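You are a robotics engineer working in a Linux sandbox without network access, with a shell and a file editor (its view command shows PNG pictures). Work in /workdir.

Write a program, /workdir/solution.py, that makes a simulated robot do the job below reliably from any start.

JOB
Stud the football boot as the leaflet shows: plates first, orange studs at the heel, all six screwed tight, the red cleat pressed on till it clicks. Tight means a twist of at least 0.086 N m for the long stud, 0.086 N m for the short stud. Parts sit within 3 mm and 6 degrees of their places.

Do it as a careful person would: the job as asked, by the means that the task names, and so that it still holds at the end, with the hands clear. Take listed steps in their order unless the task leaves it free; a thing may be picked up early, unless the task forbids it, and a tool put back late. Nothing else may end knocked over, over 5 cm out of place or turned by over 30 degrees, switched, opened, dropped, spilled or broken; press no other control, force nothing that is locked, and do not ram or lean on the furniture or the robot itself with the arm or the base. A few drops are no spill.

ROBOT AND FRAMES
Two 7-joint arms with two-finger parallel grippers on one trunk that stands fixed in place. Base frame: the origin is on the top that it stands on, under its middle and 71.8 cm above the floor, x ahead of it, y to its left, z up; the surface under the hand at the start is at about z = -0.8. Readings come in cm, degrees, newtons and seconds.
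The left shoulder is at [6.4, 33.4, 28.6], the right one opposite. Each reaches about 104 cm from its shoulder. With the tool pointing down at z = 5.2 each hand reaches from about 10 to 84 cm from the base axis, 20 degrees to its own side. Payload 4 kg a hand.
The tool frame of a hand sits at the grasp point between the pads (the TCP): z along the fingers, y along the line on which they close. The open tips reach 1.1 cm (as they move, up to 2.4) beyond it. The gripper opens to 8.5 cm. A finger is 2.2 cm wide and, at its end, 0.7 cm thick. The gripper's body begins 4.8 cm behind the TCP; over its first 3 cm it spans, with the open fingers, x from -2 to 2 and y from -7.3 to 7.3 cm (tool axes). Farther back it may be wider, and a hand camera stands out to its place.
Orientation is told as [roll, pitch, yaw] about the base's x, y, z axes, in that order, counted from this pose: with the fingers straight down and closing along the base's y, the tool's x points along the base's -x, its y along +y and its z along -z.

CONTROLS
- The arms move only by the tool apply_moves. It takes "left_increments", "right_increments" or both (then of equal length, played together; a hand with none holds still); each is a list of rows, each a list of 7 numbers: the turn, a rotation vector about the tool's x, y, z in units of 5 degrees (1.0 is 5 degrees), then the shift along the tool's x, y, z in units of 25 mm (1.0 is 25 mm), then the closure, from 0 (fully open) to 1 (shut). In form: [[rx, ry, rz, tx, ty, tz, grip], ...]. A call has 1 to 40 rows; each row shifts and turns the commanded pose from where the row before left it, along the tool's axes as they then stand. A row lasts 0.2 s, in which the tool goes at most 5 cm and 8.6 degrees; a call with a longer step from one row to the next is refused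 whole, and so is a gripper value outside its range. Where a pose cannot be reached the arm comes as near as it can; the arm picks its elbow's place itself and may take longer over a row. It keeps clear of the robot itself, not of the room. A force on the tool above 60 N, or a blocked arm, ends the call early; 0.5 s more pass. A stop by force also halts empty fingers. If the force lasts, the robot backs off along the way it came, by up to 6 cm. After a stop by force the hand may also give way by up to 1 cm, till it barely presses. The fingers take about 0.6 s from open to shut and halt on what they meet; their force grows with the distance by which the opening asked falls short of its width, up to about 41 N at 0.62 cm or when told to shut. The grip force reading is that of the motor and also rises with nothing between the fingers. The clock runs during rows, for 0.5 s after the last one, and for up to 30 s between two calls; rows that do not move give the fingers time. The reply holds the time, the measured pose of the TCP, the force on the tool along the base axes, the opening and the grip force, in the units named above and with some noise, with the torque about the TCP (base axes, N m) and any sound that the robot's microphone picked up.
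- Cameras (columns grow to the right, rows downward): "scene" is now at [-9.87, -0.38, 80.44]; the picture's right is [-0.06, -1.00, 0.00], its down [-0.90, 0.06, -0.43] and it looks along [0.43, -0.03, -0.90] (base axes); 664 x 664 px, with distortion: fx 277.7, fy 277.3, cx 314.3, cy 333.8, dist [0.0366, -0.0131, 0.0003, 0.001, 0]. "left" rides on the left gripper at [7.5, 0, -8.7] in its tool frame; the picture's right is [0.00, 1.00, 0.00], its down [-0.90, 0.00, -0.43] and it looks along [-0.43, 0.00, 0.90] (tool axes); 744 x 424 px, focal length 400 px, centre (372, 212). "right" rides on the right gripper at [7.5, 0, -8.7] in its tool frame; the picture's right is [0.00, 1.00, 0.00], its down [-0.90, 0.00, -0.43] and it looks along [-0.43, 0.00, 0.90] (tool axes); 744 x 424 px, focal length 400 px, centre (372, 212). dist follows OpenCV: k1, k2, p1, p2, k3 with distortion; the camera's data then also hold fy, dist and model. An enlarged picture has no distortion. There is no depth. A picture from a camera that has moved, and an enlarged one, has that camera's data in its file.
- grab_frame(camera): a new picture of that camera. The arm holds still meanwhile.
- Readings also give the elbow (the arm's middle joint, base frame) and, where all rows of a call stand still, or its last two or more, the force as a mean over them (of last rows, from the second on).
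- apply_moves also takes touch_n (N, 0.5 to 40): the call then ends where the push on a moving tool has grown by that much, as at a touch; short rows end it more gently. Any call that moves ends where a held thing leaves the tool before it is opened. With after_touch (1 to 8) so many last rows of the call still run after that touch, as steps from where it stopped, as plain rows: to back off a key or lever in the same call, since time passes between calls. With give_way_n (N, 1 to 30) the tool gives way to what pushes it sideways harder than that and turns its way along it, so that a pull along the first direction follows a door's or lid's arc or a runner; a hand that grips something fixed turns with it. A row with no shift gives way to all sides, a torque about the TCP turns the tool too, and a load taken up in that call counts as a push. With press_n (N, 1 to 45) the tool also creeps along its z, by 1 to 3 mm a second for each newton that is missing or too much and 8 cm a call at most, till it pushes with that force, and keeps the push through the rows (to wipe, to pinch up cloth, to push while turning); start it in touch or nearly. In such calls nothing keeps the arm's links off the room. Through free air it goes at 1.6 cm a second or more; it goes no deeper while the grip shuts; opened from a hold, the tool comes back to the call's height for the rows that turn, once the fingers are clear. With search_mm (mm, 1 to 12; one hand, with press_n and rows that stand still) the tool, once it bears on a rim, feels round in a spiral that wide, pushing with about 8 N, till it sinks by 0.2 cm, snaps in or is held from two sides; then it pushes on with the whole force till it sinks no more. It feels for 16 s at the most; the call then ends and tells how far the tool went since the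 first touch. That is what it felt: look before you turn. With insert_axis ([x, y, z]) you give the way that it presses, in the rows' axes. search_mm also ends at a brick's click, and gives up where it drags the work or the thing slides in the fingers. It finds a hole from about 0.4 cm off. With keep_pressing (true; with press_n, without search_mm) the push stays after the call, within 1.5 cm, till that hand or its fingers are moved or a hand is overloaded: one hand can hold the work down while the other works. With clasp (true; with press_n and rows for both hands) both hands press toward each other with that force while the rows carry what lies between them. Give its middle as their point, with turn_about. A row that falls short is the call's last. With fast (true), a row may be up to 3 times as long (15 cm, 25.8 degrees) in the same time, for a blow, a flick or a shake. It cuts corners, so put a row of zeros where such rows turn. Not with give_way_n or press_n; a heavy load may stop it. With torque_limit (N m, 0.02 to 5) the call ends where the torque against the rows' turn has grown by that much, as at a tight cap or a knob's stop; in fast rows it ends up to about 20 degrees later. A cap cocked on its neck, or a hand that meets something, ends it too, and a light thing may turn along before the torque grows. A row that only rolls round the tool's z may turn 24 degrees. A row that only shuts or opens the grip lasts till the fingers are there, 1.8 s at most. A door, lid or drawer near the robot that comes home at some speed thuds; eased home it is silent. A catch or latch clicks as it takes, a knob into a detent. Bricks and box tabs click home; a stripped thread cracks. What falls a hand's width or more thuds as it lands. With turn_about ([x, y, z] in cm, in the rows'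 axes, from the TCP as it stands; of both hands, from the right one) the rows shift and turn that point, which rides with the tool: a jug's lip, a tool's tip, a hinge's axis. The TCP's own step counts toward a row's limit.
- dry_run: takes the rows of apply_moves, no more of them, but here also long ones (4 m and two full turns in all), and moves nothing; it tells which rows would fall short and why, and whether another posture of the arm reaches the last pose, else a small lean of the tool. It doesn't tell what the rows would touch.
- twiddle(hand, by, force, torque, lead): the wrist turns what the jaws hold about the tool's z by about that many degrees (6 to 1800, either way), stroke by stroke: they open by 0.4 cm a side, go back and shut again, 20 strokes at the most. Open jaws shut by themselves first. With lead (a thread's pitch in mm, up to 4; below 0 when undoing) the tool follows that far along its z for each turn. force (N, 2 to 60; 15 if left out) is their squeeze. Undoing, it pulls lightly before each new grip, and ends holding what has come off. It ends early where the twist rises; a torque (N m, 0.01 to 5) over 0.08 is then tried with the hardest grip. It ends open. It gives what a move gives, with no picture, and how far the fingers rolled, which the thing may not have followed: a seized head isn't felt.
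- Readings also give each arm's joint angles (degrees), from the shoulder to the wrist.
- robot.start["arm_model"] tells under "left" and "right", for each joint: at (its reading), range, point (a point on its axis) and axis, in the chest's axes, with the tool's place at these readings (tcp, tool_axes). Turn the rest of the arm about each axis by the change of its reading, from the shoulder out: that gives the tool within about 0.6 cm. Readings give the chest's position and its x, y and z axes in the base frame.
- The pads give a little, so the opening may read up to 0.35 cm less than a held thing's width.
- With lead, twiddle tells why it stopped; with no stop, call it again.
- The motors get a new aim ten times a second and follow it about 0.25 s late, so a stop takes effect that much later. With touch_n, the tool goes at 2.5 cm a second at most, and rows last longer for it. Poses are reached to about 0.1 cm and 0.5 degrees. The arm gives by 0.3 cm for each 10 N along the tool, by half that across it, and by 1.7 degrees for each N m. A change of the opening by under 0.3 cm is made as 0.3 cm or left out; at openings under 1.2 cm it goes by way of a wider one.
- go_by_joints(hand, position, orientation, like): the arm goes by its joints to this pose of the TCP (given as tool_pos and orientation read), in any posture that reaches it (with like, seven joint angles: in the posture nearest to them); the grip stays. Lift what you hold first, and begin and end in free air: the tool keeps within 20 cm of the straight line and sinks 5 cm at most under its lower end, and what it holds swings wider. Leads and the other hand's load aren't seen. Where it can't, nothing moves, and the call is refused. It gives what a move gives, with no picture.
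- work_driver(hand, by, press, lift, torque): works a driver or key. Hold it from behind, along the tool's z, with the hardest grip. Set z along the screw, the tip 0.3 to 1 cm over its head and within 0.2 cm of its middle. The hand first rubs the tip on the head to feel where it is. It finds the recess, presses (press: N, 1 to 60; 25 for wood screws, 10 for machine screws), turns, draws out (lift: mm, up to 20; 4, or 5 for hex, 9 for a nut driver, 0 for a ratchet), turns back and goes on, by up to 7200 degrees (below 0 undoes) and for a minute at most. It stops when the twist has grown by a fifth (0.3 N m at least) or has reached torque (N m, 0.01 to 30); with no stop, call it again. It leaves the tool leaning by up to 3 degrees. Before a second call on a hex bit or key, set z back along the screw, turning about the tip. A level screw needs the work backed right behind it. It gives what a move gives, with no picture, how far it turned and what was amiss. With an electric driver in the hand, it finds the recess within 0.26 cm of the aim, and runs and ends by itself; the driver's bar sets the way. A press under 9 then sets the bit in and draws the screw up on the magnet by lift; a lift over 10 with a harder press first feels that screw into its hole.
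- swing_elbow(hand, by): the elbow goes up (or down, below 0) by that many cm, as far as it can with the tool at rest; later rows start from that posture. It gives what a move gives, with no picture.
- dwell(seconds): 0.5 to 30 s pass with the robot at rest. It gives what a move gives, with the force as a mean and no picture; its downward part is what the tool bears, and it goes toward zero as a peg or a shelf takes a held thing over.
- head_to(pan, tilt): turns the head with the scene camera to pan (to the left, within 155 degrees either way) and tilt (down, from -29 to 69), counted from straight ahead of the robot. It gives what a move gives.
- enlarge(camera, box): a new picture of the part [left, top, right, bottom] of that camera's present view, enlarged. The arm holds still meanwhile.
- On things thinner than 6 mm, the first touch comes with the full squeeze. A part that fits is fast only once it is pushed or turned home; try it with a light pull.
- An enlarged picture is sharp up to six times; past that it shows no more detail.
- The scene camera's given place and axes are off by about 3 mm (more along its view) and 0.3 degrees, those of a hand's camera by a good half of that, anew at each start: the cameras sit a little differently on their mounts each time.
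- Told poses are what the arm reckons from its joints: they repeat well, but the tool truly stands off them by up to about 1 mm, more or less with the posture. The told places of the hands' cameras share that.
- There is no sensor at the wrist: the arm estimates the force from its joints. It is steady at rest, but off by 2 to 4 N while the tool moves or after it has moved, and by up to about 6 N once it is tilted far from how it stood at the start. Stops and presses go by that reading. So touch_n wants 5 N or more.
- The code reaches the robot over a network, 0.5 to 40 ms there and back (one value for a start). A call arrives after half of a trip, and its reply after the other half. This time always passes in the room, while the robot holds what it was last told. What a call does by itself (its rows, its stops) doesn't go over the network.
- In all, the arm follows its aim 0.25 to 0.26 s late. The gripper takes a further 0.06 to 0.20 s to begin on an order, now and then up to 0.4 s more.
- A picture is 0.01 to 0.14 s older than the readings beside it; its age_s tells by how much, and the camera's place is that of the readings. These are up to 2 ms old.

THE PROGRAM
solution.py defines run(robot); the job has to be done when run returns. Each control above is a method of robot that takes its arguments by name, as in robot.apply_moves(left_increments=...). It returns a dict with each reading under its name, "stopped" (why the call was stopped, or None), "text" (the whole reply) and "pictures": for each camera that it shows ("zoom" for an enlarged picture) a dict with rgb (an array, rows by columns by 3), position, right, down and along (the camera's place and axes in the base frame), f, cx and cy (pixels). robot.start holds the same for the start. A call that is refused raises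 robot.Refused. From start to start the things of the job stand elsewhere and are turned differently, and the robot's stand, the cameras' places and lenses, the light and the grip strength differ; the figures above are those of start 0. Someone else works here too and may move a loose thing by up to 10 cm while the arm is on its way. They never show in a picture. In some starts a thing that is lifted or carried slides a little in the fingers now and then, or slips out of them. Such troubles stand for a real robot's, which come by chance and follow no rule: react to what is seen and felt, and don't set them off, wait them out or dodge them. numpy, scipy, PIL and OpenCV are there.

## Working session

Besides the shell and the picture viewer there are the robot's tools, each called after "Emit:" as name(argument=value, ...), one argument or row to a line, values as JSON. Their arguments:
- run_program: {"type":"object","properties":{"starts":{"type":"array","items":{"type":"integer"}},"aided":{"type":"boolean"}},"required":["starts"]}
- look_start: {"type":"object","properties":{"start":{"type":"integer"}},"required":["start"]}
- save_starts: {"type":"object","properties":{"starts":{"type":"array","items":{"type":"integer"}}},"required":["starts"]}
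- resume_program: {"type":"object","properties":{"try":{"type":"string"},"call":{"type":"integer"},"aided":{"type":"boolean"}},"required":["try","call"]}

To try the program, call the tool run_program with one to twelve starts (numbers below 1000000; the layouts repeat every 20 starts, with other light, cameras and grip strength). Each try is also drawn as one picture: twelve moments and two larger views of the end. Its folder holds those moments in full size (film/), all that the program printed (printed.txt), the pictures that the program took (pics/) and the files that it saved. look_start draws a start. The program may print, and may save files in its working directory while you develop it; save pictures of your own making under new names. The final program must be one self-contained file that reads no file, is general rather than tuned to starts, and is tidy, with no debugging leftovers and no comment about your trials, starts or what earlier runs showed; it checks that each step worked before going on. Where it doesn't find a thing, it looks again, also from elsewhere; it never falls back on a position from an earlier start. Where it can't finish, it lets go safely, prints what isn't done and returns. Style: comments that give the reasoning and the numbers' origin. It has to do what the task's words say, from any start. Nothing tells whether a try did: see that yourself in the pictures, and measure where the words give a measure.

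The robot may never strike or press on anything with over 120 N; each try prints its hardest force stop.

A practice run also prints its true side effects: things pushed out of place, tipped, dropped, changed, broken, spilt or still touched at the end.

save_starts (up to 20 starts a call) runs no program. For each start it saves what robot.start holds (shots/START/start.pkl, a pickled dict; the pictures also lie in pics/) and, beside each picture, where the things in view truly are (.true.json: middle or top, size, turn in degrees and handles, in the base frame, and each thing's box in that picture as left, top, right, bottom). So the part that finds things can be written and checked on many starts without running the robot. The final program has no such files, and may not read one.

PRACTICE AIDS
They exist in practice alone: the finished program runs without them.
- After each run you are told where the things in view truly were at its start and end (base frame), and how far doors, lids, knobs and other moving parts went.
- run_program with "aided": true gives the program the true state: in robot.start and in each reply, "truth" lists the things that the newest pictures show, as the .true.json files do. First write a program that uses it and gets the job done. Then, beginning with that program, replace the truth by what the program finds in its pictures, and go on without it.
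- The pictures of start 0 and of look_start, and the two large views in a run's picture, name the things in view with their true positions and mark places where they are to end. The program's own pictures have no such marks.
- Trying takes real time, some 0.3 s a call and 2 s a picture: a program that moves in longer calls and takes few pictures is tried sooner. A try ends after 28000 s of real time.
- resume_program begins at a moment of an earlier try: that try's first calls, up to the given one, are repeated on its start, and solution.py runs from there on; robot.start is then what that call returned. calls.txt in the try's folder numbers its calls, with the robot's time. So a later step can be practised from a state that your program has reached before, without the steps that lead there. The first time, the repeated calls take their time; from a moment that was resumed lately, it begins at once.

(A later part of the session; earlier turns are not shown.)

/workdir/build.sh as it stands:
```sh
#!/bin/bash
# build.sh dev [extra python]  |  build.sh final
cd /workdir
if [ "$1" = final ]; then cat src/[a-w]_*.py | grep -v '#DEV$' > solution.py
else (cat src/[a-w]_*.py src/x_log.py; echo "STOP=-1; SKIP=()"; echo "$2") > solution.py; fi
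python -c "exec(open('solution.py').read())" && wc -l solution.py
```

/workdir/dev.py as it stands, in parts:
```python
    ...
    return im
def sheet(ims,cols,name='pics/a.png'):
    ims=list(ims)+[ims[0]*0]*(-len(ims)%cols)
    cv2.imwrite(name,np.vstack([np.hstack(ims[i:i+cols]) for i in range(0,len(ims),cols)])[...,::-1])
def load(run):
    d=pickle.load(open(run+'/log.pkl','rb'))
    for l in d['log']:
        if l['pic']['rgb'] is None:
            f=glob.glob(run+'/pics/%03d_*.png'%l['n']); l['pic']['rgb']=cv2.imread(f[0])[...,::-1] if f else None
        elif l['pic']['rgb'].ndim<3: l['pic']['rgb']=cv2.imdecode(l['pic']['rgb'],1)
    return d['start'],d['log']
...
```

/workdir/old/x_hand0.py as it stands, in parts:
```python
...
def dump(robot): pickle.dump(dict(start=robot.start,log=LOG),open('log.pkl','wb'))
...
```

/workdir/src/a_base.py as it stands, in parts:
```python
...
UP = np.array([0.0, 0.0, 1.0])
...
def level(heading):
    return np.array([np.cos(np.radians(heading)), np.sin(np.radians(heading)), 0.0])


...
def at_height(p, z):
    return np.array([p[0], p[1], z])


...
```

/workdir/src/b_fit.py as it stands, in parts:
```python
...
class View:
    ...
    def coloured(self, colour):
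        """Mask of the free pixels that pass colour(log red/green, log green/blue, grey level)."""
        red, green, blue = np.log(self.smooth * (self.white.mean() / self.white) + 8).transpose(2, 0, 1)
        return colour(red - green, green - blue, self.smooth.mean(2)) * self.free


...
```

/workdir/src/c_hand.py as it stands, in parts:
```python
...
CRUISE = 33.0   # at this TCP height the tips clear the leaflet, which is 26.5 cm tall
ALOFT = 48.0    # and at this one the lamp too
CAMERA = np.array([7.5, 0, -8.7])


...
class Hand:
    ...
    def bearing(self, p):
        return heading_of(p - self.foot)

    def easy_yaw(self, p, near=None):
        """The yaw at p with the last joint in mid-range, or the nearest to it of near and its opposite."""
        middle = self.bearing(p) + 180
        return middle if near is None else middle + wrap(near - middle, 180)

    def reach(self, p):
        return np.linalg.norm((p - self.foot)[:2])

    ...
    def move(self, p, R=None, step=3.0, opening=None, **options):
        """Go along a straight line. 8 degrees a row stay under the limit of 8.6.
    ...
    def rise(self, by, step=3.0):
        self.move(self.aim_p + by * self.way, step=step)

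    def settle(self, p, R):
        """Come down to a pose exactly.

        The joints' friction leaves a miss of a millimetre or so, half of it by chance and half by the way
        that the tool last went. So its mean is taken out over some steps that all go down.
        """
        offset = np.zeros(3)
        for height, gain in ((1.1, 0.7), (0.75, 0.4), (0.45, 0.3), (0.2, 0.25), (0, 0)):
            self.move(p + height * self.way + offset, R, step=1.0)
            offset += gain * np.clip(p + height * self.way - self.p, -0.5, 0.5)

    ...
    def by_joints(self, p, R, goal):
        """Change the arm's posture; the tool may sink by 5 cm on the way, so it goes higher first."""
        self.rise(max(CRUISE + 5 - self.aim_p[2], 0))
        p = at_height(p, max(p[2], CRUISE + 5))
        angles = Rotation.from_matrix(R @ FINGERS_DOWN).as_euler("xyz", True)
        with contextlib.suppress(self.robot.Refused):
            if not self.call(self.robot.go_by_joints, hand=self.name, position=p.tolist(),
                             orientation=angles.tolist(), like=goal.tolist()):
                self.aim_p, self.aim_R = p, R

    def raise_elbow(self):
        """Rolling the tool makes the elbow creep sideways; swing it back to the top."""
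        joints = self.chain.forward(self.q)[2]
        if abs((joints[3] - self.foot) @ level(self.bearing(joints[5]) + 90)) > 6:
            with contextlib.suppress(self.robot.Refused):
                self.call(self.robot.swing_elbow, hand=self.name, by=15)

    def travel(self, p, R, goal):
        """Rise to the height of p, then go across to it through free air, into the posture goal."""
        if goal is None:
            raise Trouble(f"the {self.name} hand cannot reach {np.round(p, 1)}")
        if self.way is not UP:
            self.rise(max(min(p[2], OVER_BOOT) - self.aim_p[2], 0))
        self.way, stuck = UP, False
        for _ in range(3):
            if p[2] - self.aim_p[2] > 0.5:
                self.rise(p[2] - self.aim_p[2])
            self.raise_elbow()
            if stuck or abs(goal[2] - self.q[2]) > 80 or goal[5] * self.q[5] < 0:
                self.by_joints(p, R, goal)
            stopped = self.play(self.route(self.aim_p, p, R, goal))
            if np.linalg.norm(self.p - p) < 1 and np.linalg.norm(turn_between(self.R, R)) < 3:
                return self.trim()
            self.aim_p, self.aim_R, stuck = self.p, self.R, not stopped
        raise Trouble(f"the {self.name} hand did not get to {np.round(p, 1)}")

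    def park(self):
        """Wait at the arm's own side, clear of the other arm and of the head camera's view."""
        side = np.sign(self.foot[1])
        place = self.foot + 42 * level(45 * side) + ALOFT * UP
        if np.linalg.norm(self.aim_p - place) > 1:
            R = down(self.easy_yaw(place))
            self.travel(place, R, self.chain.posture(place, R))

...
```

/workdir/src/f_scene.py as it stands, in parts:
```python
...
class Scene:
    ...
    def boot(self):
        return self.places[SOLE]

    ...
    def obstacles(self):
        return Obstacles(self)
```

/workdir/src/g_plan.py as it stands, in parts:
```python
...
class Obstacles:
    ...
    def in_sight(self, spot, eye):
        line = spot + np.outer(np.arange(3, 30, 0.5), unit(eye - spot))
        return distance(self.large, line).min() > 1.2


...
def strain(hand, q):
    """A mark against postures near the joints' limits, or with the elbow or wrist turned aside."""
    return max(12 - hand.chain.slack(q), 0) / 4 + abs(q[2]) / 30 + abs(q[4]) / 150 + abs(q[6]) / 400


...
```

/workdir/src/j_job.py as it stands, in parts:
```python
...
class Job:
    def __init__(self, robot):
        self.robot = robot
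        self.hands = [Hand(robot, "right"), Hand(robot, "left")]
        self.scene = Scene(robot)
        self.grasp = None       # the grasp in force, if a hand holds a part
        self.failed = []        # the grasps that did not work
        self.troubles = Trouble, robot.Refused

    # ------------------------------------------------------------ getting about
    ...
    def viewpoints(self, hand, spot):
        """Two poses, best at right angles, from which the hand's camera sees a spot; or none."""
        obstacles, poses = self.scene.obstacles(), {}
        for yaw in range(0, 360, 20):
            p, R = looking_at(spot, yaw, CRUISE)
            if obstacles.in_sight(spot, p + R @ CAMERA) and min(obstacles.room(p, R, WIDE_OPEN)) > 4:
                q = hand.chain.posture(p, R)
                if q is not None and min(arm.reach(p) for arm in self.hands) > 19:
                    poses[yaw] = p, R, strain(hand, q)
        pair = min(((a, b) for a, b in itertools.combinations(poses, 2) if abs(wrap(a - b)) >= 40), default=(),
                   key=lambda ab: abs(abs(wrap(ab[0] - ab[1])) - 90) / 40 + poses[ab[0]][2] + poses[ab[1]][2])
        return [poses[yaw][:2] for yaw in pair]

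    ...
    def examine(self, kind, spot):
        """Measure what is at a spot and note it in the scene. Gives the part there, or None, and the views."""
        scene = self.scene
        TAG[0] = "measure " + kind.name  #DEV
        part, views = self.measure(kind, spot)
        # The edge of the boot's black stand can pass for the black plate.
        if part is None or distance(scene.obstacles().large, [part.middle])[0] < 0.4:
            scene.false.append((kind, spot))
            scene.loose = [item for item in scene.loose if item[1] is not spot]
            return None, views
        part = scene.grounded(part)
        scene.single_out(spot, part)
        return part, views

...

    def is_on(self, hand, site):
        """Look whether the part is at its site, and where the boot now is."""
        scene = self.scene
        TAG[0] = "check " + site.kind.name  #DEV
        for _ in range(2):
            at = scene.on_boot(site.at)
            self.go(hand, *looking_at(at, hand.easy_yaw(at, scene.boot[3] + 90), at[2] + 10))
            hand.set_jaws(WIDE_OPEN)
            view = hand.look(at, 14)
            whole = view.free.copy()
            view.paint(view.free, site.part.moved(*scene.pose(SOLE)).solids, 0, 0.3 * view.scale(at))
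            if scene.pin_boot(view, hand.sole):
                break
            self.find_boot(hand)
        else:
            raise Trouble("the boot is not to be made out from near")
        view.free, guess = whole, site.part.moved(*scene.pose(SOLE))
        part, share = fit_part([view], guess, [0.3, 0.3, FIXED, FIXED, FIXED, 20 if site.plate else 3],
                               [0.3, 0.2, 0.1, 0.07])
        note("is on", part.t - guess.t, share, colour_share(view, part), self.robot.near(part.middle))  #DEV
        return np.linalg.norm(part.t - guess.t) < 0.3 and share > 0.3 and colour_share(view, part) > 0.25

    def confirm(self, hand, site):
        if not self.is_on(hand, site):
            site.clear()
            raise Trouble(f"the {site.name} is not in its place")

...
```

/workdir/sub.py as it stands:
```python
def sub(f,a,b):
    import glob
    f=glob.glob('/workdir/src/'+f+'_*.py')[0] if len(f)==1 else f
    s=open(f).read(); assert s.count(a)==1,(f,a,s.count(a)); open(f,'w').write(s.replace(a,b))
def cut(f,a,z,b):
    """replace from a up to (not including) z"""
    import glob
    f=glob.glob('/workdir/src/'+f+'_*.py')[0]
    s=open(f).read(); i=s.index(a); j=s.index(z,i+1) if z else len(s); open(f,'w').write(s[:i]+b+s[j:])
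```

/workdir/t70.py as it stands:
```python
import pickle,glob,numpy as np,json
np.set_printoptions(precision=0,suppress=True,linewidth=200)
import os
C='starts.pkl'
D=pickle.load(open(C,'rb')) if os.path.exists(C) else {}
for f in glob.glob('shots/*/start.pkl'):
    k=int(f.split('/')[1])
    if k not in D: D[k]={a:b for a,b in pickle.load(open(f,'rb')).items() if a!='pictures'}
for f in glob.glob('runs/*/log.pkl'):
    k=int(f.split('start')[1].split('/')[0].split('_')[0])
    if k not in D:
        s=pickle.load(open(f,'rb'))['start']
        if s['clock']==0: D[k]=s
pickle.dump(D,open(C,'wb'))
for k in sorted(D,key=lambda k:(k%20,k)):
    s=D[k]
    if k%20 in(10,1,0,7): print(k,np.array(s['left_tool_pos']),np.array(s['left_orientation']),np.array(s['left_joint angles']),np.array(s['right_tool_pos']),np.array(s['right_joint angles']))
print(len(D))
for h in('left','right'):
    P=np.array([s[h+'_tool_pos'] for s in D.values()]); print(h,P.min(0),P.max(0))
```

```bash
cd /workdir && python - <<'EOF'
from sub import *
sub('c','''ALOFT = 48.0    # and at this one the lamp too
''','''ALOFT = 48.0    # and at this one the lamp too
DRAWN_IN = 42   # this far from its foot, an arm gets ALOFT with 8 degrees to spare at the wrist
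''')
sub('c','''    def settle(self, p, R):''','''    def climb(self, z):
        """Rise to a height. To get far above CRUISE, a stretched arm has to draw in from there on."""
        places = [at_height(self.aim_p, z)]
        if z > CRUISE + 5 and self.reach(self.aim_p) > DRAWN_IN + 1:
            places = [at_height(self.aim_p, CRUISE), self.foot + DRAWN_IN * level(self.bearing(self.aim_p)) + z * UP]
        for place in places:
            if place[2] > self.aim_p[2]:
                self.move(place)
            # A pose out of reach stops nothing, but the next rows go on from where the tool got to.
            if np.linalg.norm(self.p - self.aim_p) > 0.6:
                self.aim_p, self.aim_R = self.p, self.R

    def settle(self, p, R):''')
sub('c','''                self.rise(p[2] - self.aim_p[2])
            self.raise_elbow()''','''                self.climb(p[2])
            self.raise_elbow()''')
sub('c','''        self.rise(max(CRUISE + 5 - self.aim_p[2], 0))
''','''        self.climb(CRUISE + 5)
''')
sub('c','self.foot + 42 * level(45 * side)','self.foot + DRAWN_IN * level(45 * side)')
EOF
ls runs/056_start701/pics | grep png | tr '\n' ' '; echo; grep -n "" runs/056_start701/calls.txt | sed -n '150,215p' | cut -d: -f2 | awk '{printf "%s:%s ", $1, substr($4,1,4)}'; cat runs/056_start701/pics/015_zoom.json | head -c 600
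```

```text
000_left.png 000_right.png 000_scene.png 009_scene.png 010_zoom.png 011_zoom.png 013_zoom.png 017_right.png 032_zoom.png 036_zoom.png 039_zoom.png 041_zoom.png 047_left.png 061_zoom.png 065_zoom.png 067_zoom.png 070_zoom.png 074_zoom.png 075_zoom.png 076_zoom.png 078_zoom.png 081_zoom.png 088_zoom.png 100_zoom.png 1085_zoom.png 1095_zoom.png 1096_zoom.png 1097_zoom.png 109_zoom.png 1100_zoom.png 1102_zoom.png 1107_zoom.png 1118_zoom.png 1126_zoom.png 1132_zoom.png 118_zoom.png 1231_zoom.png 1241_zoom.png 1242_zoom.png 1243_zoom.png 1246_zoom.png 1248_zoom.png 1253_zoom.png 1264_zoom.png 1273_zoom.png 1279_zoom.png 130_zoom.png 131_zoom.png 132_zoom.png 136_zoom.png 138_zoom.png 144_zoom.png 1485_zoom.png 1496_zoom.png 1497_zoom.png 1498_zoom.png 1501_zoom.png 1503_zoom.png 1508_zoom.png 1533_zoom.png 1534_zoom.png 1535_zoom.png 1538_zoom.png 1540_zoom.png 1545_zoom.png 1556_zoom.png 1565_zoom.png 1571_zoom.png 157_zoom.png 165_zoom.png 173_zoom.png 1776_zoom.png 184_zoom.png 185_zoom.png 186_zoom.png 190_zoom.png 192_zoom.png 198_zoom.png 201_zoom.png 208_left.png 217_zoom.png 219_zoom.png 223_right.png 225_zoom.png 228_zoom.png 234_left.png 236_zoom.png 238_zoom.png 242_left.png 248_right.png 250_zoom.png 252_zoom.png 258_left.png 260_zoom.png 262_zoom.png 265_zoom.png 266_zoom.png 267_zoom.png 270_zoom.png 272_zoom.png 277_zoom.png 281_zoom.png 287_left.png 296_zoom.png 298_zoom.png 301_right.png 307_left.png 310_left.png 316_right.png 318_zoom.png 320_zoom.png 326_left.png 328_zoom.png 330_zoom.png 333_zoom.png 334_zoom.png 335_zoom.png 337_zoom.png 339_zoom.png 345_zoom.png 348_zoom.png 355_left.png 363_zoom.png 365_zoom.png 368_right.png 374_left.png 377_left.png 383_right.png 385_zoom.png 387_zoom.png 393_left.png 395_zoom.png 397_zoom.png 400_zoom.png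 401_zoom.png 402_zoom.png 404_zoom.png 406_zoom.png 412_zoom.png 415_zoom.png 421_left.png 430_zoom.png 432_zoom.png 435_right.png 437_zoom.png 440_zoom.png 445_left.png 448_zoom.png 450_zoom.png 453_left.png 459_right.png 461_zoom.png 463_zoom.png 469_left.png 471_zoom.png 473_zoom.png 476_zoom.png 477_zoom.png 478_zoom.png 480_zoom.png 482_zoom.png 487_zoom.png 491_zoom.png 497_left.png 505_zoom.png 507_zoom.png 511_right.png 517_left.png 519_zoom.png 521_zoom.png 524_left.png 530_right.png 532_zoom.png 534_zoom.png 540_left.png 542_zoom.png 544_zoom.png 547_zoom.png 548_zoom.png 549_zoom.png 551_zoom.png 553_zoom.png 558_zoom.png 561_zoom.png 568_left.png 576_zoom.png 578_zoom.png 581_right.png 586_left.png 589_left.png 596_right.png 598_zoom.png 600_zoom.png 605_left.png 607_zoom.png 609_zoom.png 612_zoom.png 613_zoom.png 614_zoom.png 616_zoom.png 618_zoom.png 623_zoom.png 627_zoom.png 633_left.png 641_zoom.png 643_zoom.png 646_right.png 651_left.png 653_zoom.png 655_zoom.png 659_left.png 665_right.png 667_zoom.png 669_zoom.png 674_left.png 676_zoom.png 678_zoom.png 681_zoom.png 682_zoom.png 683_zoom.png 685_zoom.png 687_zoom.png 693_zoom.png 696_zoom.png 702_left.png 710_zoom.png 712_zoom.png 715_right.png 720_left.png 722_zoom.png 724_zoom.png 728_left.png 734_right.png 736_zoom.png 738_zoom.png 743_left.png 745_zoom.png 747_zoom.png 750_zoom.png 751_zoom.png 752_zoom.png 754_zoom.png 756_zoom.png 761_zoom.png 765_zoom.png 771_left.png 779_zoom.png 781_zoom.png 784_right.png 789_left.png 791_zoom.png 793_zoom.png 796_left.png 803_right.png 805_zoom.png 807_zoom.png 812_left.png 814_zoom.png 816_zoom.png 819_zoom.png 820_zoom.png 821_zoom.png 823_zoom.png 825_zoom.png 830_zoom.png 833_zoom.png 840_left.png 848_zoom.png 850_zoom.png 853_right.png 858_left.png 860_zoom.png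 862_zoom.png 865_left.png 871_right.png 873_zoom.png 875_zoom.png 881_left.png 883_zoom.png 885_zoom.png 888_zoom.png 889_zoom.png 890_zoom.png 892_zoom.png 894_zoom.png 899_zoom.png 910_zoom.png 918_zoom.png 924_zoom.png 946_zoom.png 947_zoom.png 948_zoom.png 951_zoom.png 953_zoom.png 958_zoom.png 969_zoom.png 978_zoom.png 984_zoom.png 
150:appl 151:appl 152:appl 153:enla 154:enla 155:enla 156:appl 157:appl 158:enla 159:appl 160:enla 161:appl 162:appl 163:appl 164:appl 165:enla 166:appl 167:appl 168:enla 169:appl 170:swin 171:appl 172:appl 173:appl 174:grab 175:appl 176:appl 177:appl 178:appl 179:go_b 180:appl 181:appl 182:enla 183:appl 184:enla 185:appl 186:appl 187:grab 188:appl 189:enla 190:swin 191:appl 192:enla 193:appl 194:appl 195:appl 196:appl 197:grab 198:appl 199:enla 200:appl 201:enla 202:appl 203:appl 204:grab 205:appl 206:swin 207:appl 208:appl 209:appl 210:grab 211:appl 212:enla 213:appl 214:enla 215:appl cat: runs/056_start701/pics/015_zoom.json: No such file or directory
```

```bash
cd /workdir && cat > pm.py <<'EOF'
# pm.py run cols width n1 n2 ... : montage of the pictures in a run's pics/
import sys,cv2,numpy as np,glob
cols=int(sys.argv[2]); w=int(sys.argv[3]); ims=[]
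for n in sys.argv[4:]:
    f=glob.glob('runs/%s/pics/%03d_*.png'%(sys.argv[1],int(n)))[0]; i=cv2.imread(f); sc=w/i.shape[1]
    i=cv2.resize(i,None,fx=sc,fy=sc,interpolation=cv2.INTER_AREA); cv2.putText(i,n,(3,12),0,0.45,(0,255,255),1); ims.append(i)
rows=[ims[k:k+cols] for k in range(0,len(ims),cols)]
m=np.vstack([np.hstack([np.pad(i,((0,max(j.shape[0] for j in r)-i.shape[0]),(0,0),(0,0))) for i in r]+[np.zeros((max(j.shape[0] for j in r),w*(cols-len(r)),3),np.uint8)]) for r in rows])
cv2.imwrite('pics/a.png',m); print(m.shape)
EOF
python pm.py 056_start701 3 500 184 185 186 190 192 198 201 208 217 219 234 258
```

```text
(1355, 1500, 3)
```

View /workdir/pics/a.png

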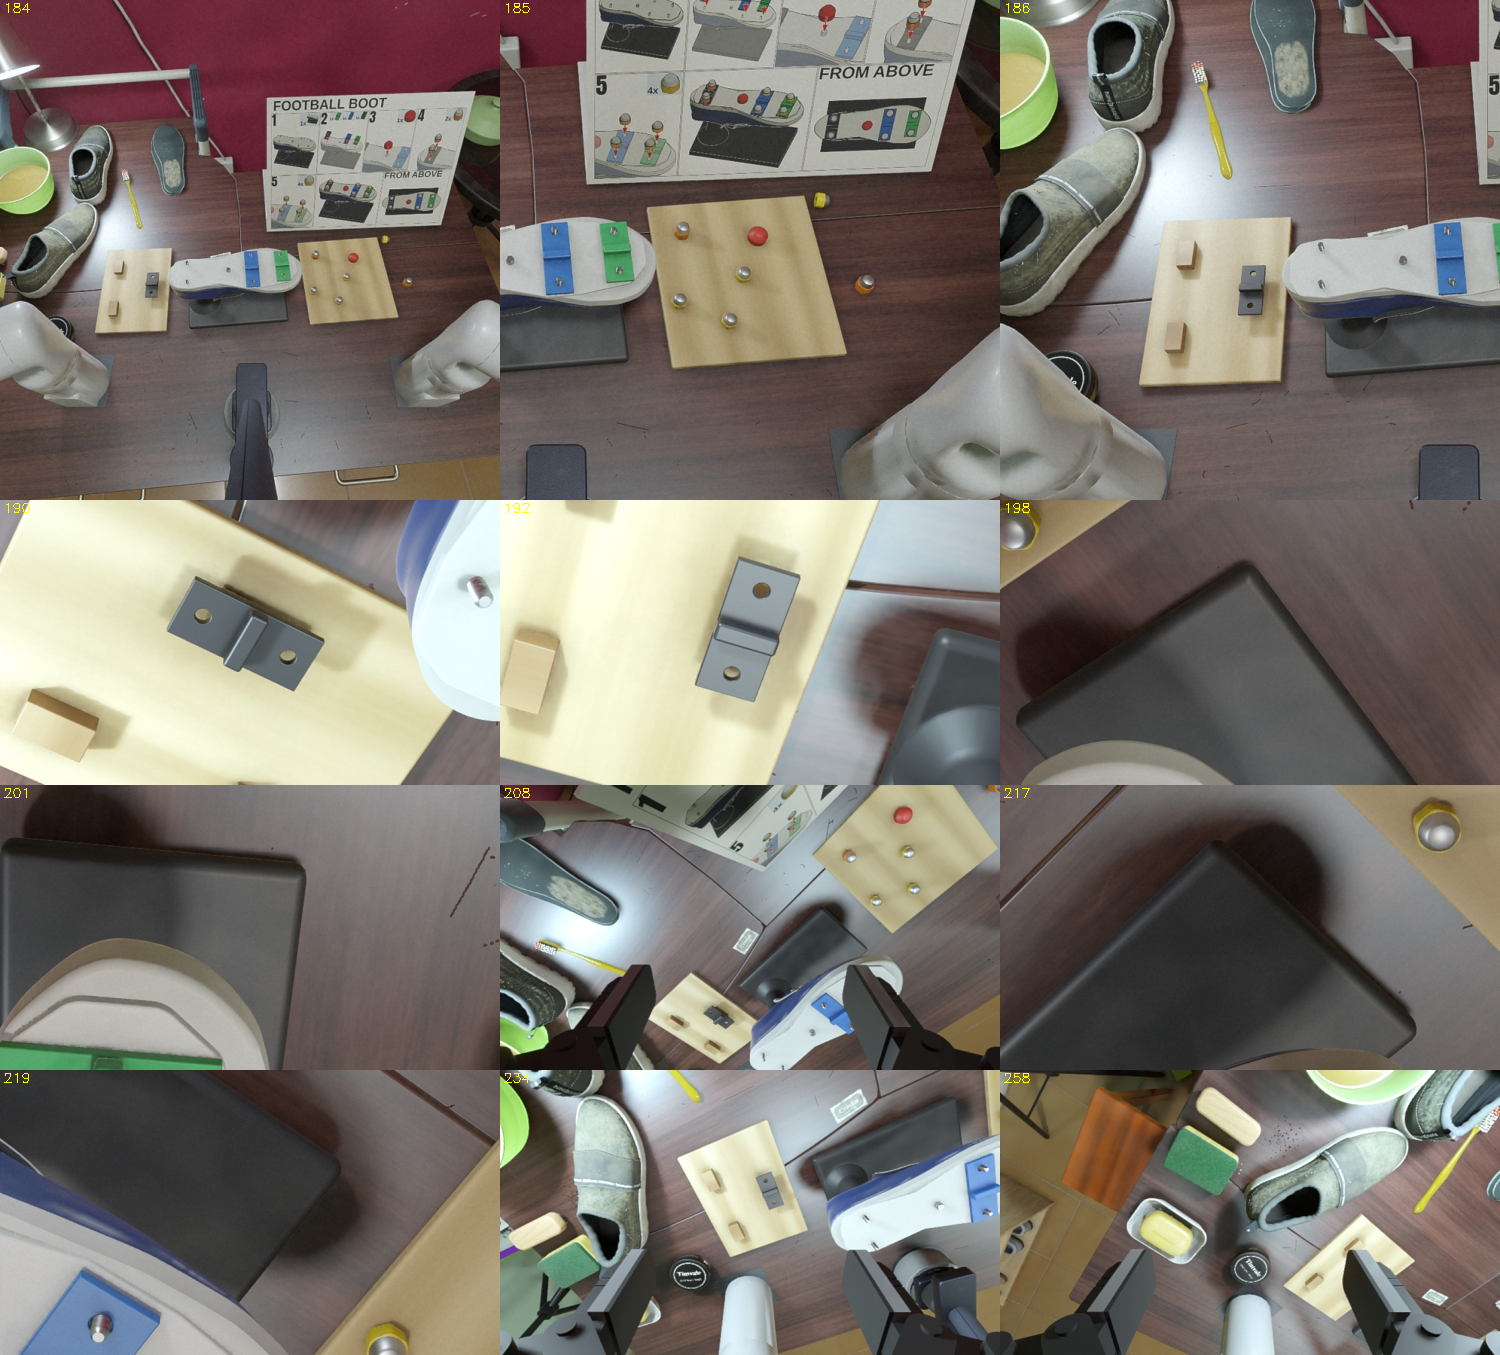

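```bash
cd /workdir && grep -n -i "colour\|lambda rg\|def is_" src/d_things.py; sed -n '/^GREEN\|^def greenish\|^# Colour/,+25p' src/d_things.py | head -70; sed -n 1,59p src/e_parts.py; grep -n "colour" src/[f-j]_*.py; python - <<'EOF'
import cv2,numpy as np
for n,pts in ((190,[(235,110),(270,150),(200,95)]),(192,[(275,110),(225,150),(245,185)])):
    i=cv2.imread('runs/056_start701/pics/%d_zoom.png'%n)[...,::-1]; s=i.shape[1]/500
    print(n,i.shape,[i[int(y*s)-2:int(y*s)+3,int(x*s)-2:int(x*s)+3].reshape(-1,3).mean(0).round() for x,y in pts])
EOF
cat runs/056_start701/pics/190_zoom.json
```

```text
57:    colour picks its pixels, see View.coloured; the limits lie halfway between the parts'
58:    colours and those of wood and table. rests gives the tilts at which it can lie, and for each
64:    def __init__(self, name, colour, shape, grips, rests):
65:        self.name, self.colour, self.shape, self.grips, self.rests = name, colour, shape, grips, rests
75:    def __init__(self, name, colour, x, half):
81:        super().__init__(name, colour, Shape(solids, holes), grips, {0: 70, 180: 15})
85:    """A coloured hexagon with rounded corners under a bare metal cone."""
87:    def __init__(self, name, colour, collar, height):
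92:        super().__init__(name, colour, shape, [Grip(0, 1.7, (0, collar))], {0: 30, 90: 10, 115: 20})
105:        super().__init__(kind.name, kind.colour, shape, [grip for grip in grips if grip.width < 4], {0: 10})
GREEN = Plate("green plate", lambda u, v, grey: (u < -0.22) & (v > 0) & (v < -1.1 * u), 10.0, 2.1)
BLUE = Plate("blue plate", lambda u, v, grey: (u < -0.1) & (v < -0.15), 4.4, 2.7)
BLACK = Plate("black plate", lambda u, v, grey: (abs(u) < 0.09) & (abs(v) < 0.13) & (grey < 135), -7.6, 1.95)
CLEAT = Kind("red cleat",
             lambda u, v, grey: (u > np.minimum(0.6, 0.95 - grey / 250)) & (v > -0.03) & (v < 0.7 * u - 0.05),
             Shape([lathe([(1.1, 0), (1.1, 0.85), (0.55, 1.6)], 32)], [(np.zeros(3), 0.42, -1)]),
             [Grip(0, 2.2, (0, 0.85))], {0: 45, 126: 7})
LONG = Stud("long stud", lambda u, v, grey: (v > 0.5) & (u > 0.2 + 0.14 * v) & (u < 0.45 + 0.3 * v), 1.2, 2.0)
SHORT = Stud("short stud", lambda u, v, grey: (v > 0.38 + u) & (u > 0) & (u < 0.17 + 0.15 * v), 0.84, 1.5)


# ---------------------------------------------------------------- finding parts in pictures

class Part:
    """A part of some kind with its axes R and its origin t."""

    def __init__(self, kind, R, t):
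        self.kind, self.R, self.t = kind, R, t
        self.middle = t + R[:, 2] * kind.height / 2
        self.tilt = float(np.degrees(np.arccos(np.clip(R[2, 2], -1, 1))))
        self.solids = placed(kind.shape.solids, R, t)
        self.bottom = min(solid[:, 2].min() for solid in self.solids)

    def moved(self, R, t):
        return Part(self.kind, R @ self.R, R @ self.t + t)

    def turned(self, rotation):
        """The part turned about its middle by a rotation in its own axes."""
        R = self.R @ rotation
        return Part(self.kind, R, self.middle - R[:, 2] * self.kind.height / 2)

    def flipped(self, height):
        """The part turned over so that what is under that height keeps its place."""
        return self.turned(FINGERS_DOWN).shifted(self.R[:, 2] * (height - self.kind.height))

    def shifted(self, by):
        return Part(self.kind, self.R, self.t + by)

    def lying_at(self, spot):
        """The part shifted so that it touches the level of the spot, with its middle over it."""
        return self.shifted(spot - at_height(self.middle, self.bottom))

    def as_lump(self):
        foot = at_height(self.middle, self.bottom)
        return Part(Lump(self.kind, [solid - foot for solid in self.solids]), np.eye(3), foot)

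    def mask(self, view):
        """Where the view should show the part's colour."""
        mask = np.zeros_like(view.free)
        if not isinstance(self.kind, Stud):
            return view.paint(mask, self.solids) & view.free
        view.paint(mask, self.solids[:1])
        if (view.eye - self.middle) @ self.R[:, 2] > 0:
            view.paint(mask, self.solids[1:], 0)
        return mask & view.free


def centroid(mask):
    moments = cv2.moments(mask, True)
    return np.array([moments["m10"], moments["m01"]]) / max(moments["m00"], 1)


def overlap(a, b):
    return cv2.countNonZero(a & b) / max(cv2.countNonZero(a | b), 1)


def patches(view, kind, z):
    """Masks of the patches of the kind's colour that, lying at height z, are about its size.
src/f_scene.py:53:        self.loose = []         # (kind, spot) of the patches of colour that may be parts
src/f_scene.py:105:        """The colour in which the view shows the white sole."""
src/f_scene.py:184:        """The table's glare has the black plate's colour too, so that one is told by its outline."""
src/f_scene.py:237:        seen = view.coloured(part.kind.colour) & view.paint(np.zeros_like(view.free), part.solids, 1, view.scale(spot))
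src/j_job.py:163:        """Spots where the head saw the kind's colour; then those seen by a hand, from all round the boot."""
src/j_job.py:220:        note("near", now.middle, now.middle - part.middle, share, colour_share(near, now))  #DEV
src/j_job.py:221:        if share < 0.13 or colour_share(near, now) < 0.3:
src/j_job.py:324:        Gives the tool's pose that would have the part seated, the part in the tool's frame, and its colour_share.
src/j_job.py:342:            held, share = part.moved(hand.R.T, -hand.R.T @ hand.p), colour_share(view, part)
src/j_job.py:359:            """A stud that has met the post's rim may tip over in the fingers; its cone then hides its colour."""
src/j_job.py:362:            note("straight", share, colour_share(view, fit_held(view, part, hand.R)))  #DEV
src/j_job.py:363:            return colour_share(view, fit_held(view, part, hand.R)) > 0.55 * share
src/j_job.py:402:        note("is on", part.t - guess.t, share, colour_share(view, part), self.robot.near(part.middle))  #DEV
src/j_job.py:403:        return np.linalg.norm(part.t - guess.t) < 0.3 and share > 0.3 and colour_share(view, part) > 0.25
190 (424, 744, 3) [array([ 96., 105., 110.]), array([84., 92., 95.]), array([ 99., 110., 115.])]
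192 (424, 744, 3) [array([152., 163., 168.]), array([140., 150., 153.]), array([143., 155., 158.])]
{"position": [35.75, 5.21, 41.65], "right": [-0.866, -0.5, 0.0013], "down": [-0.4501, 0.7808, 0.4332], "along": [-0.2177, 0.3746, -0.9013], "f": 1607.9, "cx": 370.0, "cy": 210.0, "age_s": 0.018}
```

Emit:
save_starts(
  starts=[800,801,802,803,804,805,806,807,808,809,810,811,812,813,814,815,816,817,818,819],
)

```text
shots/800: start.pkl, pics/000_scene.true.json, pics/000_right.true.json, pics/000_left.true.json
shots/801: start.pkl, pics/000_scene.true.json, pics/000_right.true.json, pics/000_left.true.json
shots/802: start.pkl, pics/000_scene.true.json, pics/000_right.true.json, pics/000_left.true.json
shots/803: start.pkl, pics/000_scene.true.json, pics/000_right.true.json, pics/000_left.true.json
shots/804: start.pkl, pics/000_scene.true.json, pics/000_right.true.json, pics/000_left.true.json
shots/805: start.pkl, pics/000_scene.true.json, pics/000_right.true.json, pics/000_left.true.json
shots/806: start.pkl, pics/000_scene.true.json, pics/000_right.true.json, pics/000_left.true.json
shots/807: start.pkl, pics/000_scene.true.json, pics/000_right.true.json, pics/000_left.true.json
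shots/808: start.pkl, pics/000_scene.true.json, pics/000_right.true.json, pics/000_left.true.json
shots/809: start.pkl, pics/000_scene.true.json, pics/000_right.true.json, pics/000_left.true.json
shots/810: start.pkl, pics/000_scene.true.json, pics/000_right.true.json, pics/000_left.true.json
shots/811: start.pkl, pics/000_scene.true.json, pics/000_right.true.json, pics/000_left.true.json
shots/812: start.pkl, pics/000_scene.true.json, pics/000_right.true.json, pics/000_left.true.json
shots/813: start.pkl, pics/000_scene.true.json, pics/000_right.true.json, pics/000_left.true.json
shots/814: start.pkl, pics/000_scene.true.json, pics/000_right.true.json, pics/000_left.true.json
shots/815: start.pkl, pics/000_scene.true.json, pics/000_right.true.json, pics/000_left.true.json
shots/816: start.pkl, pics/000_scene.true.json, pics/000_right.true.json, pics/000_left.true.json
shots/817: start.pkl, pics/000_scene.true.json, pics/000_right.true.json, pics/000_left.true.json
shots/818: start.pkl, pics/000_scene.true.json, pics/000_right.true.json, pics/000_left.true.json
shots/819: start.pkl, pics/000_scene.true.json, pics/000_right.true.json, pics/000_left.true.json
```

Emit:
save_starts(
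  starts=[820,821,822,823,824,825,826,827,828,829,830,831,832,833,834,835,836,837,838,839],
)

```text
shots/820: start.pkl, pics/000_scene.true.json, pics/000_right.true.json, pics/000_left.true.json
shots/821: start.pkl, pics/000_scene.true.json, pics/000_right.true.json, pics/000_left.true.json
shots/822: start.pkl, pics/000_scene.true.json, pics/000_right.true.json, pics/000_left.true.json
shots/823: start.pkl, pics/000_scene.true.json, pics/000_right.true.json, pics/000_left.true.json
shots/824: start.pkl, pics/000_scene.true.json, pics/000_right.true.json, pics/000_left.true.json
shots/825: start.pkl, pics/000_scene.true.json, pics/000_right.true.json, pics/000_left.true.json
shots/826: start.pkl, pics/000_scene.true.json, pics/000_right.true.json, pics/000_left.true.json
shots/827: start.pkl, pics/000_scene.true.json, pics/000_right.true.json, pics/000_left.true.json
shots/828: start.pkl, pics/000_scene.true.json, pics/000_right.true.json, pics/000_left.true.json
shots/829: start.pkl, pics/000_scene.true.json, pics/000_right.true.json, pics/000_left.true.json
shots/830: start.pkl, pics/000_scene.true.json, pics/000_right.true.json, pics/000_left.true.json
shots/831: start.pkl, pics/000_scene.true.json, pics/000_right.true.json, pics/000_left.true.json
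shots/832: start.pkl, pics/000_scene.true.json, pics/000_right.true.json, pics/000_left.true.json
shots/833: start.pkl, pics/000_scene.true.json, pics/000_right.true.json, pics/000_left.true.json
shots/834: start.pkl, pics/000_scene.true.json, pics/000_right.true.json, pics/000_left.true.json
shots/835: start.pkl, pics/000_scene.true.json, pics/000_right.true.json, pics/000_left.true.json
shots/836: start.pkl, pics/000_scene.true.json, pics/000_right.true.json, pics/000_left.true.json
shots/837: start.pkl, pics/000_scene.true.json, pics/000_right.true.json, pics/000_left.true.json
shots/838: start.pkl, pics/000_scene.true.json, pics/000_right.true.json, pics/000_left.true.json
shots/839: start.pkl, pics/000_scene.true.json, pics/000_right.true.json, pics/000_left.true.json
```

Emit:
save_starts(
  starts=[840,841,842,843,844,845,846,847,848,849,850,851,852,853,854,855,856,857,858,859],
)

```text
shots/840: start.pkl, pics/000_scene.true.json, pics/000_right.true.json, pics/000_left.true.json
shots/841: start.pkl, pics/000_scene.true.json, pics/000_right.true.json, pics/000_left.true.json
shots/842: start.pkl, pics/000_scene.true.json, pics/000_right.true.json, pics/000_left.true.json
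shots/843: start.pkl, pics/000_scene.true.json, pics/000_right.true.json, pics/000_left.true.json
shots/844: start.pkl, pics/000_scene.true.json, pics/000_right.true.json, pics/000_left.true.json
shots/845: start.pkl, pics/000_scene.true.json, pics/000_right.true.json, pics/000_left.true.json
shots/846: start.pkl, pics/000_scene.true.json, pics/000_right.true.json, pics/000_left.true.json
shots/847: start.pkl, pics/000_scene.true.json, pics/000_right.true.json, pics/000_left.true.json
shots/848: start.pkl, pics/000_scene.true.json, pics/000_right.true.json, pics/000_left.true.json
shots/849: start.pkl, pics/000_scene.true.json, pics/000_right.true.json, pics/000_left.true.json
shots/850: start.pkl, pics/000_scene.true.json, pics/000_right.true.json, pics/000_left.true.json
shots/851: start.pkl, pics/000_scene.true.json, pics/000_right.true.json, pics/000_left.true.json
shots/852: start.pkl, pics/000_scene.true.json, pics/000_right.true.json, pics/000_left.true.json
shots/853: start.pkl, pics/000_scene.true.json, pics/000_right.true.json, pics/000_left.true.json
shots/854: start.pkl, pics/000_scene.true.json, pics/000_right.true.json, pics/000_left.true.json
shots/855: start.pkl, pics/000_scene.true.json, pics/000_right.true.json, pics/000_left.true.json
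shots/856: start.pkl, pics/000_scene.true.json, pics/000_right.true.json, pics/000_left.true.json
shots/857: start.pkl, pics/000_scene.true.json, pics/000_right.true.json, pics/000_left.true.json
shots/858: start.pkl, pics/000_scene.true.json, pics/000_right.true.json, pics/000_left.true.json
shots/859: start.pkl, pics/000_scene.true.json, pics/000_right.true.json, pics/000_left.true.json
```

Emit:
save_starts(
  starts=[860,861,862,863,864,865,866,867,868,869,870,871,872,873,874,875,876,877,878,879],
)

```text
shots/860: start.pkl, pics/000_scene.true.json, pics/000_right.true.json, pics/000_left.true.json
shots/861: start.pkl, pics/000_scene.true.json, pics/000_right.true.json, pics/000_left.true.json
shots/862: start.pkl, pics/000_scene.true.json, pics/000_right.true.json, pics/000_left.true.json
shots/863: start.pkl, pics/000_scene.true.json, pics/000_right.true.json, pics/000_left.true.json
shots/864: start.pkl, pics/000_scene.true.json, pics/000_right.true.json, pics/000_left.true.json
shots/865: start.pkl, pics/000_scene.true.json, pics/000_right.true.json, pics/000_left.true.json
shots/866: start.pkl, pics/000_scene.true.json, pics/000_right.true.json, pics/000_left.true.json
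shots/867: start.pkl, pics/000_scene.true.json, pics/000_right.true.json, pics/000_left.true.json
shots/868: start.pkl, pics/000_scene.true.json, pics/000_right.true.json, pics/000_left.true.json
shots/869: start.pkl, pics/000_scene.true.json, pics/000_right.true.json, pics/000_left.true.json
shots/870: start.pkl, pics/000_scene.true.json, pics/000_right.true.json, pics/000_left.true.json
shots/871: start.pkl, pics/000_scene.true.json, pics/000_right.true.json, pics/000_left.true.json
shots/872: start.pkl, pics/000_scene.true.json, pics/000_right.true.json, pics/000_left.true.json
shots/873: start.pkl, pics/000_scene.true.json, pics/000_right.true.json, pics/000_left.true.json
shots/874: start.pkl, pics/000_scene.true.json, pics/000_right.true.json, pics/000_left.true.json
shots/875: start.pkl, pics/000_scene.true.json, pics/000_right.true.json, pics/000_left.true.json
shots/876: start.pkl, pics/000_scene.true.json, pics/000_right.true.json, pics/000_left.true.json
shots/877: start.pkl, pics/000_scene.true.json, pics/000_right.true.json, pics/000_left.true.json
shots/878: start.pkl, pics/000_scene.true.json, pics/000_right.true.json, pics/000_left.true.json
shots/879: start.pkl, pics/000_scene.true.json, pics/000_right.true.json, pics/000_left.true.json
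```

Emit:
save_starts(
  starts=[880,881,882,883,884,885,886,887,888,889,890,891,892,893,894,895,896,897,898,899],
)

```text
shots/880: start.pkl, pics/000_scene.true.json, pics/000_right.true.json, pics/000_left.true.json
shots/881: start.pkl, pics/000_scene.true.json, pics/000_right.true.json, pics/000_left.true.json
shots/882: start.pkl, pics/000_scene.true.json, pics/000_right.true.json, pics/000_left.true.json
shots/883: start.pkl, pics/000_scene.true.json, pics/000_right.true.json, pics/000_left.true.json
shots/884: start.pkl, pics/000_scene.true.json, pics/000_right.true.json, pics/000_left.true.json
shots/885: start.pkl, pics/000_scene.true.json, pics/000_right.true.json, pics/000_left.true.json
shots/886: start.pkl, pics/000_scene.true.json, pics/000_right.true.json, pics/000_left.true.json
shots/887: start.pkl, pics/000_scene.true.json, pics/000_right.true.json, pics/000_left.true.json
shots/888: start.pkl, pics/000_scene.true.json, pics/000_right.true.json, pics/000_left.true.json
shots/889: start.pkl, pics/000_scene.true.json, pics/000_right.true.json, pics/000_left.true.json
shots/890: start.pkl, pics/000_scene.true.json, pics/000_right.true.json, pics/000_left.true.json
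shots/891: start.pkl, pics/000_scene.true.json, pics/000_right.true.json, pics/000_left.true.json
shots/892: start.pkl, pics/000_scene.true.json, pics/000_right.true.json, pics/000_left.true.json
shots/893: start.pkl, pics/000_scene.true.json, pics/000_right.true.json, pics/000_left.true.json
shots/894: start.pkl, pics/000_scene.true.json, pics/000_right.true.json, pics/000_left.true.json
shots/895: start.pkl, pics/000_scene.true.json, pics/000_right.true.json, pics/000_left.true.json
shots/896: start.pkl, pics/000_scene.true.json, pics/000_right.true.json, pics/000_left.true.json
shots/897: start.pkl, pics/000_scene.true.json, pics/000_right.true.json, pics/000_left.true.json
shots/898: start.pkl, pics/000_scene.true.json, pics/000_right.true.json, pics/000_left.true.json
shots/899: start.pkl, pics/000_scene.true.json, pics/000_right.true.json, pics/000_left.true.json
```

Emit:
save_starts(
  starts=[900,901,902,903,904,905,906,907,908,909,910,911,912,913,914,915,916,917,918,919],
)

```text
shots/900: start.pkl, pics/000_scene.true.json, pics/000_right.true.json, pics/000_left.true.json
shots/901: start.pkl, pics/000_scene.true.json, pics/000_right.true.json, pics/000_left.true.json
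shots/902: start.pkl, pics/000_scene.true.json, pics/000_right.true.json, pics/000_left.true.json
shots/903: start.pkl, pics/000_scene.true.json, pics/000_right.true.json, pics/000_left.true.json
shots/904: start.pkl, pics/000_scene.true.json, pics/000_right.true.json, pics/000_left.true.json
shots/905: start.pkl, pics/000_scene.true.json, pics/000_right.true.json, pics/000_left.true.json
shots/906: start.pkl, pics/000_scene.true.json, pics/000_right.true.json, pics/000_left.true.json
shots/907: start.pkl, pics/000_scene.true.json, pics/000_right.true.json, pics/000_left.true.json
shots/908: start.pkl, pics/000_scene.true.json, pics/000_right.true.json, pics/000_left.true.json
shots/909: start.pkl, pics/000_scene.true.json, pics/000_right.true.json, pics/000_left.true.json
shots/910: start.pkl, pics/000_scene.true.json, pics/000_right.true.json, pics/000_left.true.json
shots/911: start.pkl, pics/000_scene.true.json, pics/000_right.true.json, pics/000_left.true.json
shots/912: start.pkl, pics/000_scene.true.json, pics/000_right.true.json, pics/000_left.true.json
shots/913: start.pkl, pics/000_scene.true.json, pics/000_right.true.json, pics/000_left.true.json
shots/914: start.pkl, pics/000_scene.true.json, pics/000_right.true.json, pics/000_left.true.json
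shots/915: start.pkl, pics/000_scene.true.json, pics/000_right.true.json, pics/000_left.true.json
shots/916: start.pkl, pics/000_scene.true.json, pics/000_right.true.json, pics/000_left.true.json
shots/917: start.pkl, pics/000_scene.true.json, pics/000_right.true.json, pics/000_left.true.json
shots/918: start.pkl, pics/000_scene.true.json, pics/000_right.true.json, pics/000_left.true.json
shots/919: start.pkl, pics/000_scene.true.json, pics/000_right.true.json, pics/000_left.true.json
```

```bash
cd /workdir && python t70.py | tail -3 && cat > t72.py <<'EOF'
import pickle,glob,numpy as np,json,cv2
np.set_printoptions(precision=2,suppress=True,linewidth=200)
D=pickle.load(open('starts.pkl','rb'))
rows={}
for k in list(range(800,920))+[701,710]:
    s=pickle.load(open(f'shots/{k}/start.pkl','rb')); r={}
    T=json.load(open(f'shots/{k}/pics/000_scene.true.json')); T=T if isinstance(T,list) else T['things']
    im=np.asarray(s['pictures']['scene']['rgb']).astype(float)
    b=[t for t in T if t['name']=='football boot'][0]['box']; px=im[b[1]:b[3],b[0]:b[2]].reshape(-1,3); g=px.mean(1); w=px[(g>np.percentile(g,75))&(g<np.percentile(g,95))].mean(0)
    r['sole']=w.mean(); r['cast']=np.log(w[0]/w[2]); r['green']=np.log(w[1]/np.sqrt(w[0]*w[2]))
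    for c in('left','right','scene'):
        im=np.asarray(s['pictures'][c]['rgb']).astype(np.float32); g=im.mean(2)
        r[c+'90']=np.percentile(g,93); r[c+'50']=np.median(g); m=im.reshape(-1,3).mean(0); r[c+'cast']=np.log(m[0]/m[2])
        r[c+'noise']=np.median(np.abs(g-cv2.GaussianBlur(g,(0,0),1.5)))
    r['stretch']=np.linalg.norm(np.array(s['left_tool_pos'][:2])-[6.4,33.4]); r['lz']=s['left_tool_pos'][2]
    r['rq3']=s['right_joint angles'][2]; r['rstretch']=np.linalg.norm(np.array(s['right_tool_pos'][:2])-[6.4,-33.4])
    rows[k]=r
pickle.dump(rows,open('light.pkl','wb'))
for key in rows[800]:
    o=sorted(rows,key=lambda k:rows[k][key]); f=lambda k:'%d:%.3g'%(k,rows[k][key])
    print(key,' '.join(map(f,o[:5])),'| med %.3g |'%rows[o[60]][key],' '.join(map(f,o[-6:])),'| 701 %.3g'%rows[701][key])
EOF
python t72.py
```

```text
210
left [36. -8. 28.] [54. 15. 42.]
right [ 29. -62.  30.] [ 52. -17.  42.]
sole 853:140 902:141 833:145 866:145 877:146 | med 176 | 894:214 839:215 864:216 848:218 838:229 886:242 | 701 192
cast 810:-0.0862 898:-0.0474 821:-0.0458 893:-0.0401 845:-0.039 | med 0.0441 | 808:0.125 896:0.128 830:0.16 867:0.161 837:0.179 900:0.225 | 701 -0.00747
green 900:-0.0122 888:-0.0122 859:-0.00694 837:0.000303 904:0.000632 | med 0.0174 | 840:0.0382 810:0.0395 834:0.0415 809:0.0421 845:0.0474 910:0.0484 | 701 0.0143
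left90 800:129 877:129 890:132 840:132 873:134 | med 168 | 701:202 827:205 854:207 822:207 805:208 914:210 | 701 202
left50 890:45.3 840:49 910:49.3 843:51 861:51.7 | med 85.3 | 822:112 827:115 805:115 814:119 854:120 914:130 | 701 105
leftcast 801:0.0238 701:0.0669 868:0.0684 839:0.0749 834:0.0951 | med 0.188 | 917:0.296 830:0.3 833:0.316 829:0.317 870:0.323 894:0.496 | 701 0.0669
leftnoise 863:0.715 850:0.731 912:0.749 806:0.842 837:0.88 | med 1.25 | 814:2.01 855:2.02 908:2.03 886:2.24 860:2.26 823:2.26 | 701 0.995
right90 884:110 843:123 710:123 913:129 813:131 | med 161 | 829:197 888:198 822:203 893:205 821:214 882:220 | 701 158
right50 857:39.3 840:41 913:43.3 710:45.7 813:46.3 | med 70.3 | 888:99 812:101 821:101 822:102 838:107 882:115 | 701 75.3
rightcast 891:0.0633 841:0.079 918:0.0811 824:0.0831 849:0.0871 | med 0.213 | 873:0.368 826:0.38 863:0.385 830:0.41 910:0.411 870:0.498 | 701 0.194
rightnoise 837:0.539 863:0.564 873:0.573 836:0.581 896:0.592 | med 1.08 | 916:1.77 876:1.77 816:1.87 919:1.96 841:1.96 842:2 | 701 1.34
scene90 902:126 833:127 853:130 817:132 877:132 | med 162 | 848:195 814:201 839:202 838:202 864:205 886:223 | 701 173
scene50 913:53.3 843:55.3 853:55.7 890:56.3 866:56.7 | med 73.3 | 848:93.7 814:95.7 839:95.7 864:97.7 838:102 886:114 | 701 86.7
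scenecast 845:0.197 810:0.217 820:0.222 898:0.23 821:0.231 | med 0.333 | 833:0.467 869:0.47 837:0.477 867:0.478 830:0.485 900:0.563 | 701 0.3
scenenoise 912:0.644 846:0.644 910:0.656 822:0.659 841:0.674 | med 1.09 | 888:1.7 840:1.72 893:1.75 866:1.75 906:1.76 839:1.8 | 701 1.59
stretch 871:36.2 918:36.7 848:36.8 828:37 874:37.9 | med 48.3 | 910:59.2 813:59.7 837:59.8 857:60.3 710:61.5 810:62.4 | 701 46.5
lz 810:28.4 830:28.4 813:28.6 890:28.9 910:28.9 | med 36.2 | 899:41.4 821:41.5 829:41.7 903:41.9 823:42.1 874:42.1 | 701 36.6
rq3 903:-91.4 915:-90.6 819:-90.4 902:-90.4 861:-90.2 | med 58.6 | 908:82.2 898:82.4 879:82.9 824:83.1 869:88.4 817:90 | 701 62.3
rstretch 807:24.5 886:25.6 814:26.3 880:26.5 859:26.6 | med 34.1 | 809:42.6 890:43.1 863:43.3 837:46.3 870:46.5 889:47.2 | 701 28.3
```

```bash
cd /workdir && grep -n "def strain" -A6 src/*.py && python - <<'EOF'
from sub import *
sub('b','''        """Mask of the free pixels that pass colour(log red/green, log green/blue, grey level)."""
        red, green, blue = np.log(self.smooth * (self.white.mean() / self.white) + 8).transpose(2, 0, 1)
        return colour(red - green, green - blue, self.smooth.mean(2)) * self.free
''','''        """Mask of the free pixels that pass colour(log red/green, log green/blue, brightness as a share of white)."""
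        red, green, blue = np.log(self.smooth * (self.white.mean() / self.white) + 8).transpose(2, 0, 1)
        return colour(red - green, green - blue, self.smooth.mean(2) / self.white.mean()) * self.free
''')
sub('d','(grey < 135)','(grey < 0.75)')
sub('d','0.95 - grey / 250','0.95 - 0.75 * grey')
sub('j','''        self.failed = []        # the grasps that did not work
''','''        self.failed = []        # the grasps that did not work
        self.vain = []          # (spot, camera's place) of the near looks that found no part
''')
sub('j','''        """Two poses, best at right angles, from which the hand's camera sees a spot; or none."""
''','''        """Two poses, best at right angles, from which the hand's camera sees a spot; or none.

        Glare can hide a part from one side, so the sides from which it was sought in vain come last.
        """
''')
sub('j','''            if obstacles.in_sight(spot, p + R @ CAMERA) and min''','''            eye = p + R @ CAMERA
            if obstacles.in_sight(spot, eye) and min''')
sub('j','''                    poses[yaw] = p, R, strain(hand, q)
''','''                    tried = sum(np.linalg.norm(at - spot) < 2 and np.linalg.norm(by - eye) < 10 for at, by in self.vain)
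                    poses[yaw] = p, R, strain(hand, q) + 3 * tried
''')
sub('j','''            scene.false.append((kind, spot))
''','''            self.vain += [(spot, view.eye) for view in views]
            scene.false.append((kind, spot))
''')
sub('j','''    def is_on(self, hand, site):
        """Look whether the part is at its site, and where the boot now is."""''','''    def is_on(self, hand, site, angle):
        """Look, at that angle to the boot's length, whether the part is at its site, and where the boot now is."""''')
sub('j','hand.easy_yaw(at, scene.boot[3] + 90), at[2] + 10))','hand.easy_yaw(at, scene.boot[3] + angle), at[2] + 10))')
sub('j','''        if not self.is_on(hand, site):
''','''        if not any(self.is_on(hand, site, angle) for angle in (90, 30)):
''')
EOF
grep -n "is_on(" src/*.py; ./build.sh dev "
Spanner.tighten=lambda s:None
_cs=Job.check_seat
Job.check_seat=lambda J,h,s: _cs(J,h,s) if not s.plate else J.is_on(h,s,30)
SKIP=(7,8)
_cf=Job.confirm
def cf(J,h,s):
    if s.fast: return
    _cf(J,h,s)
    if s.kind is BLACK: J.is_on(h,s,30)
Job.confirm=cf
"
```

```text
src/g_plan.py:165:def strain(hand, q):
src/g_plan.py-166-    """A mark against postures near the joints' limits, or with the elbow or wrist turned aside."""
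src/g_plan.py-167-    return max(12 - hand.chain.slack(q), 0) / 4 + abs(q[2]) / 30 + abs(q[4]) / 150 + abs(q[6]) / 400
src/g_plan.py-168-
src/g_plan.py-169-
src/g_plan.py-170-def nearer_first(hands, spot):
src/g_plan.py-171-    return sorted(hands, key=lambda hand: hand.reach(spot))
src/j_job.py:390:    def is_on(self, hand, site, angle):
src/j_job.py:413:        if not any(self.is_on(hand, site, angle) for angle in (90, 30)):
2352 solution.py
```

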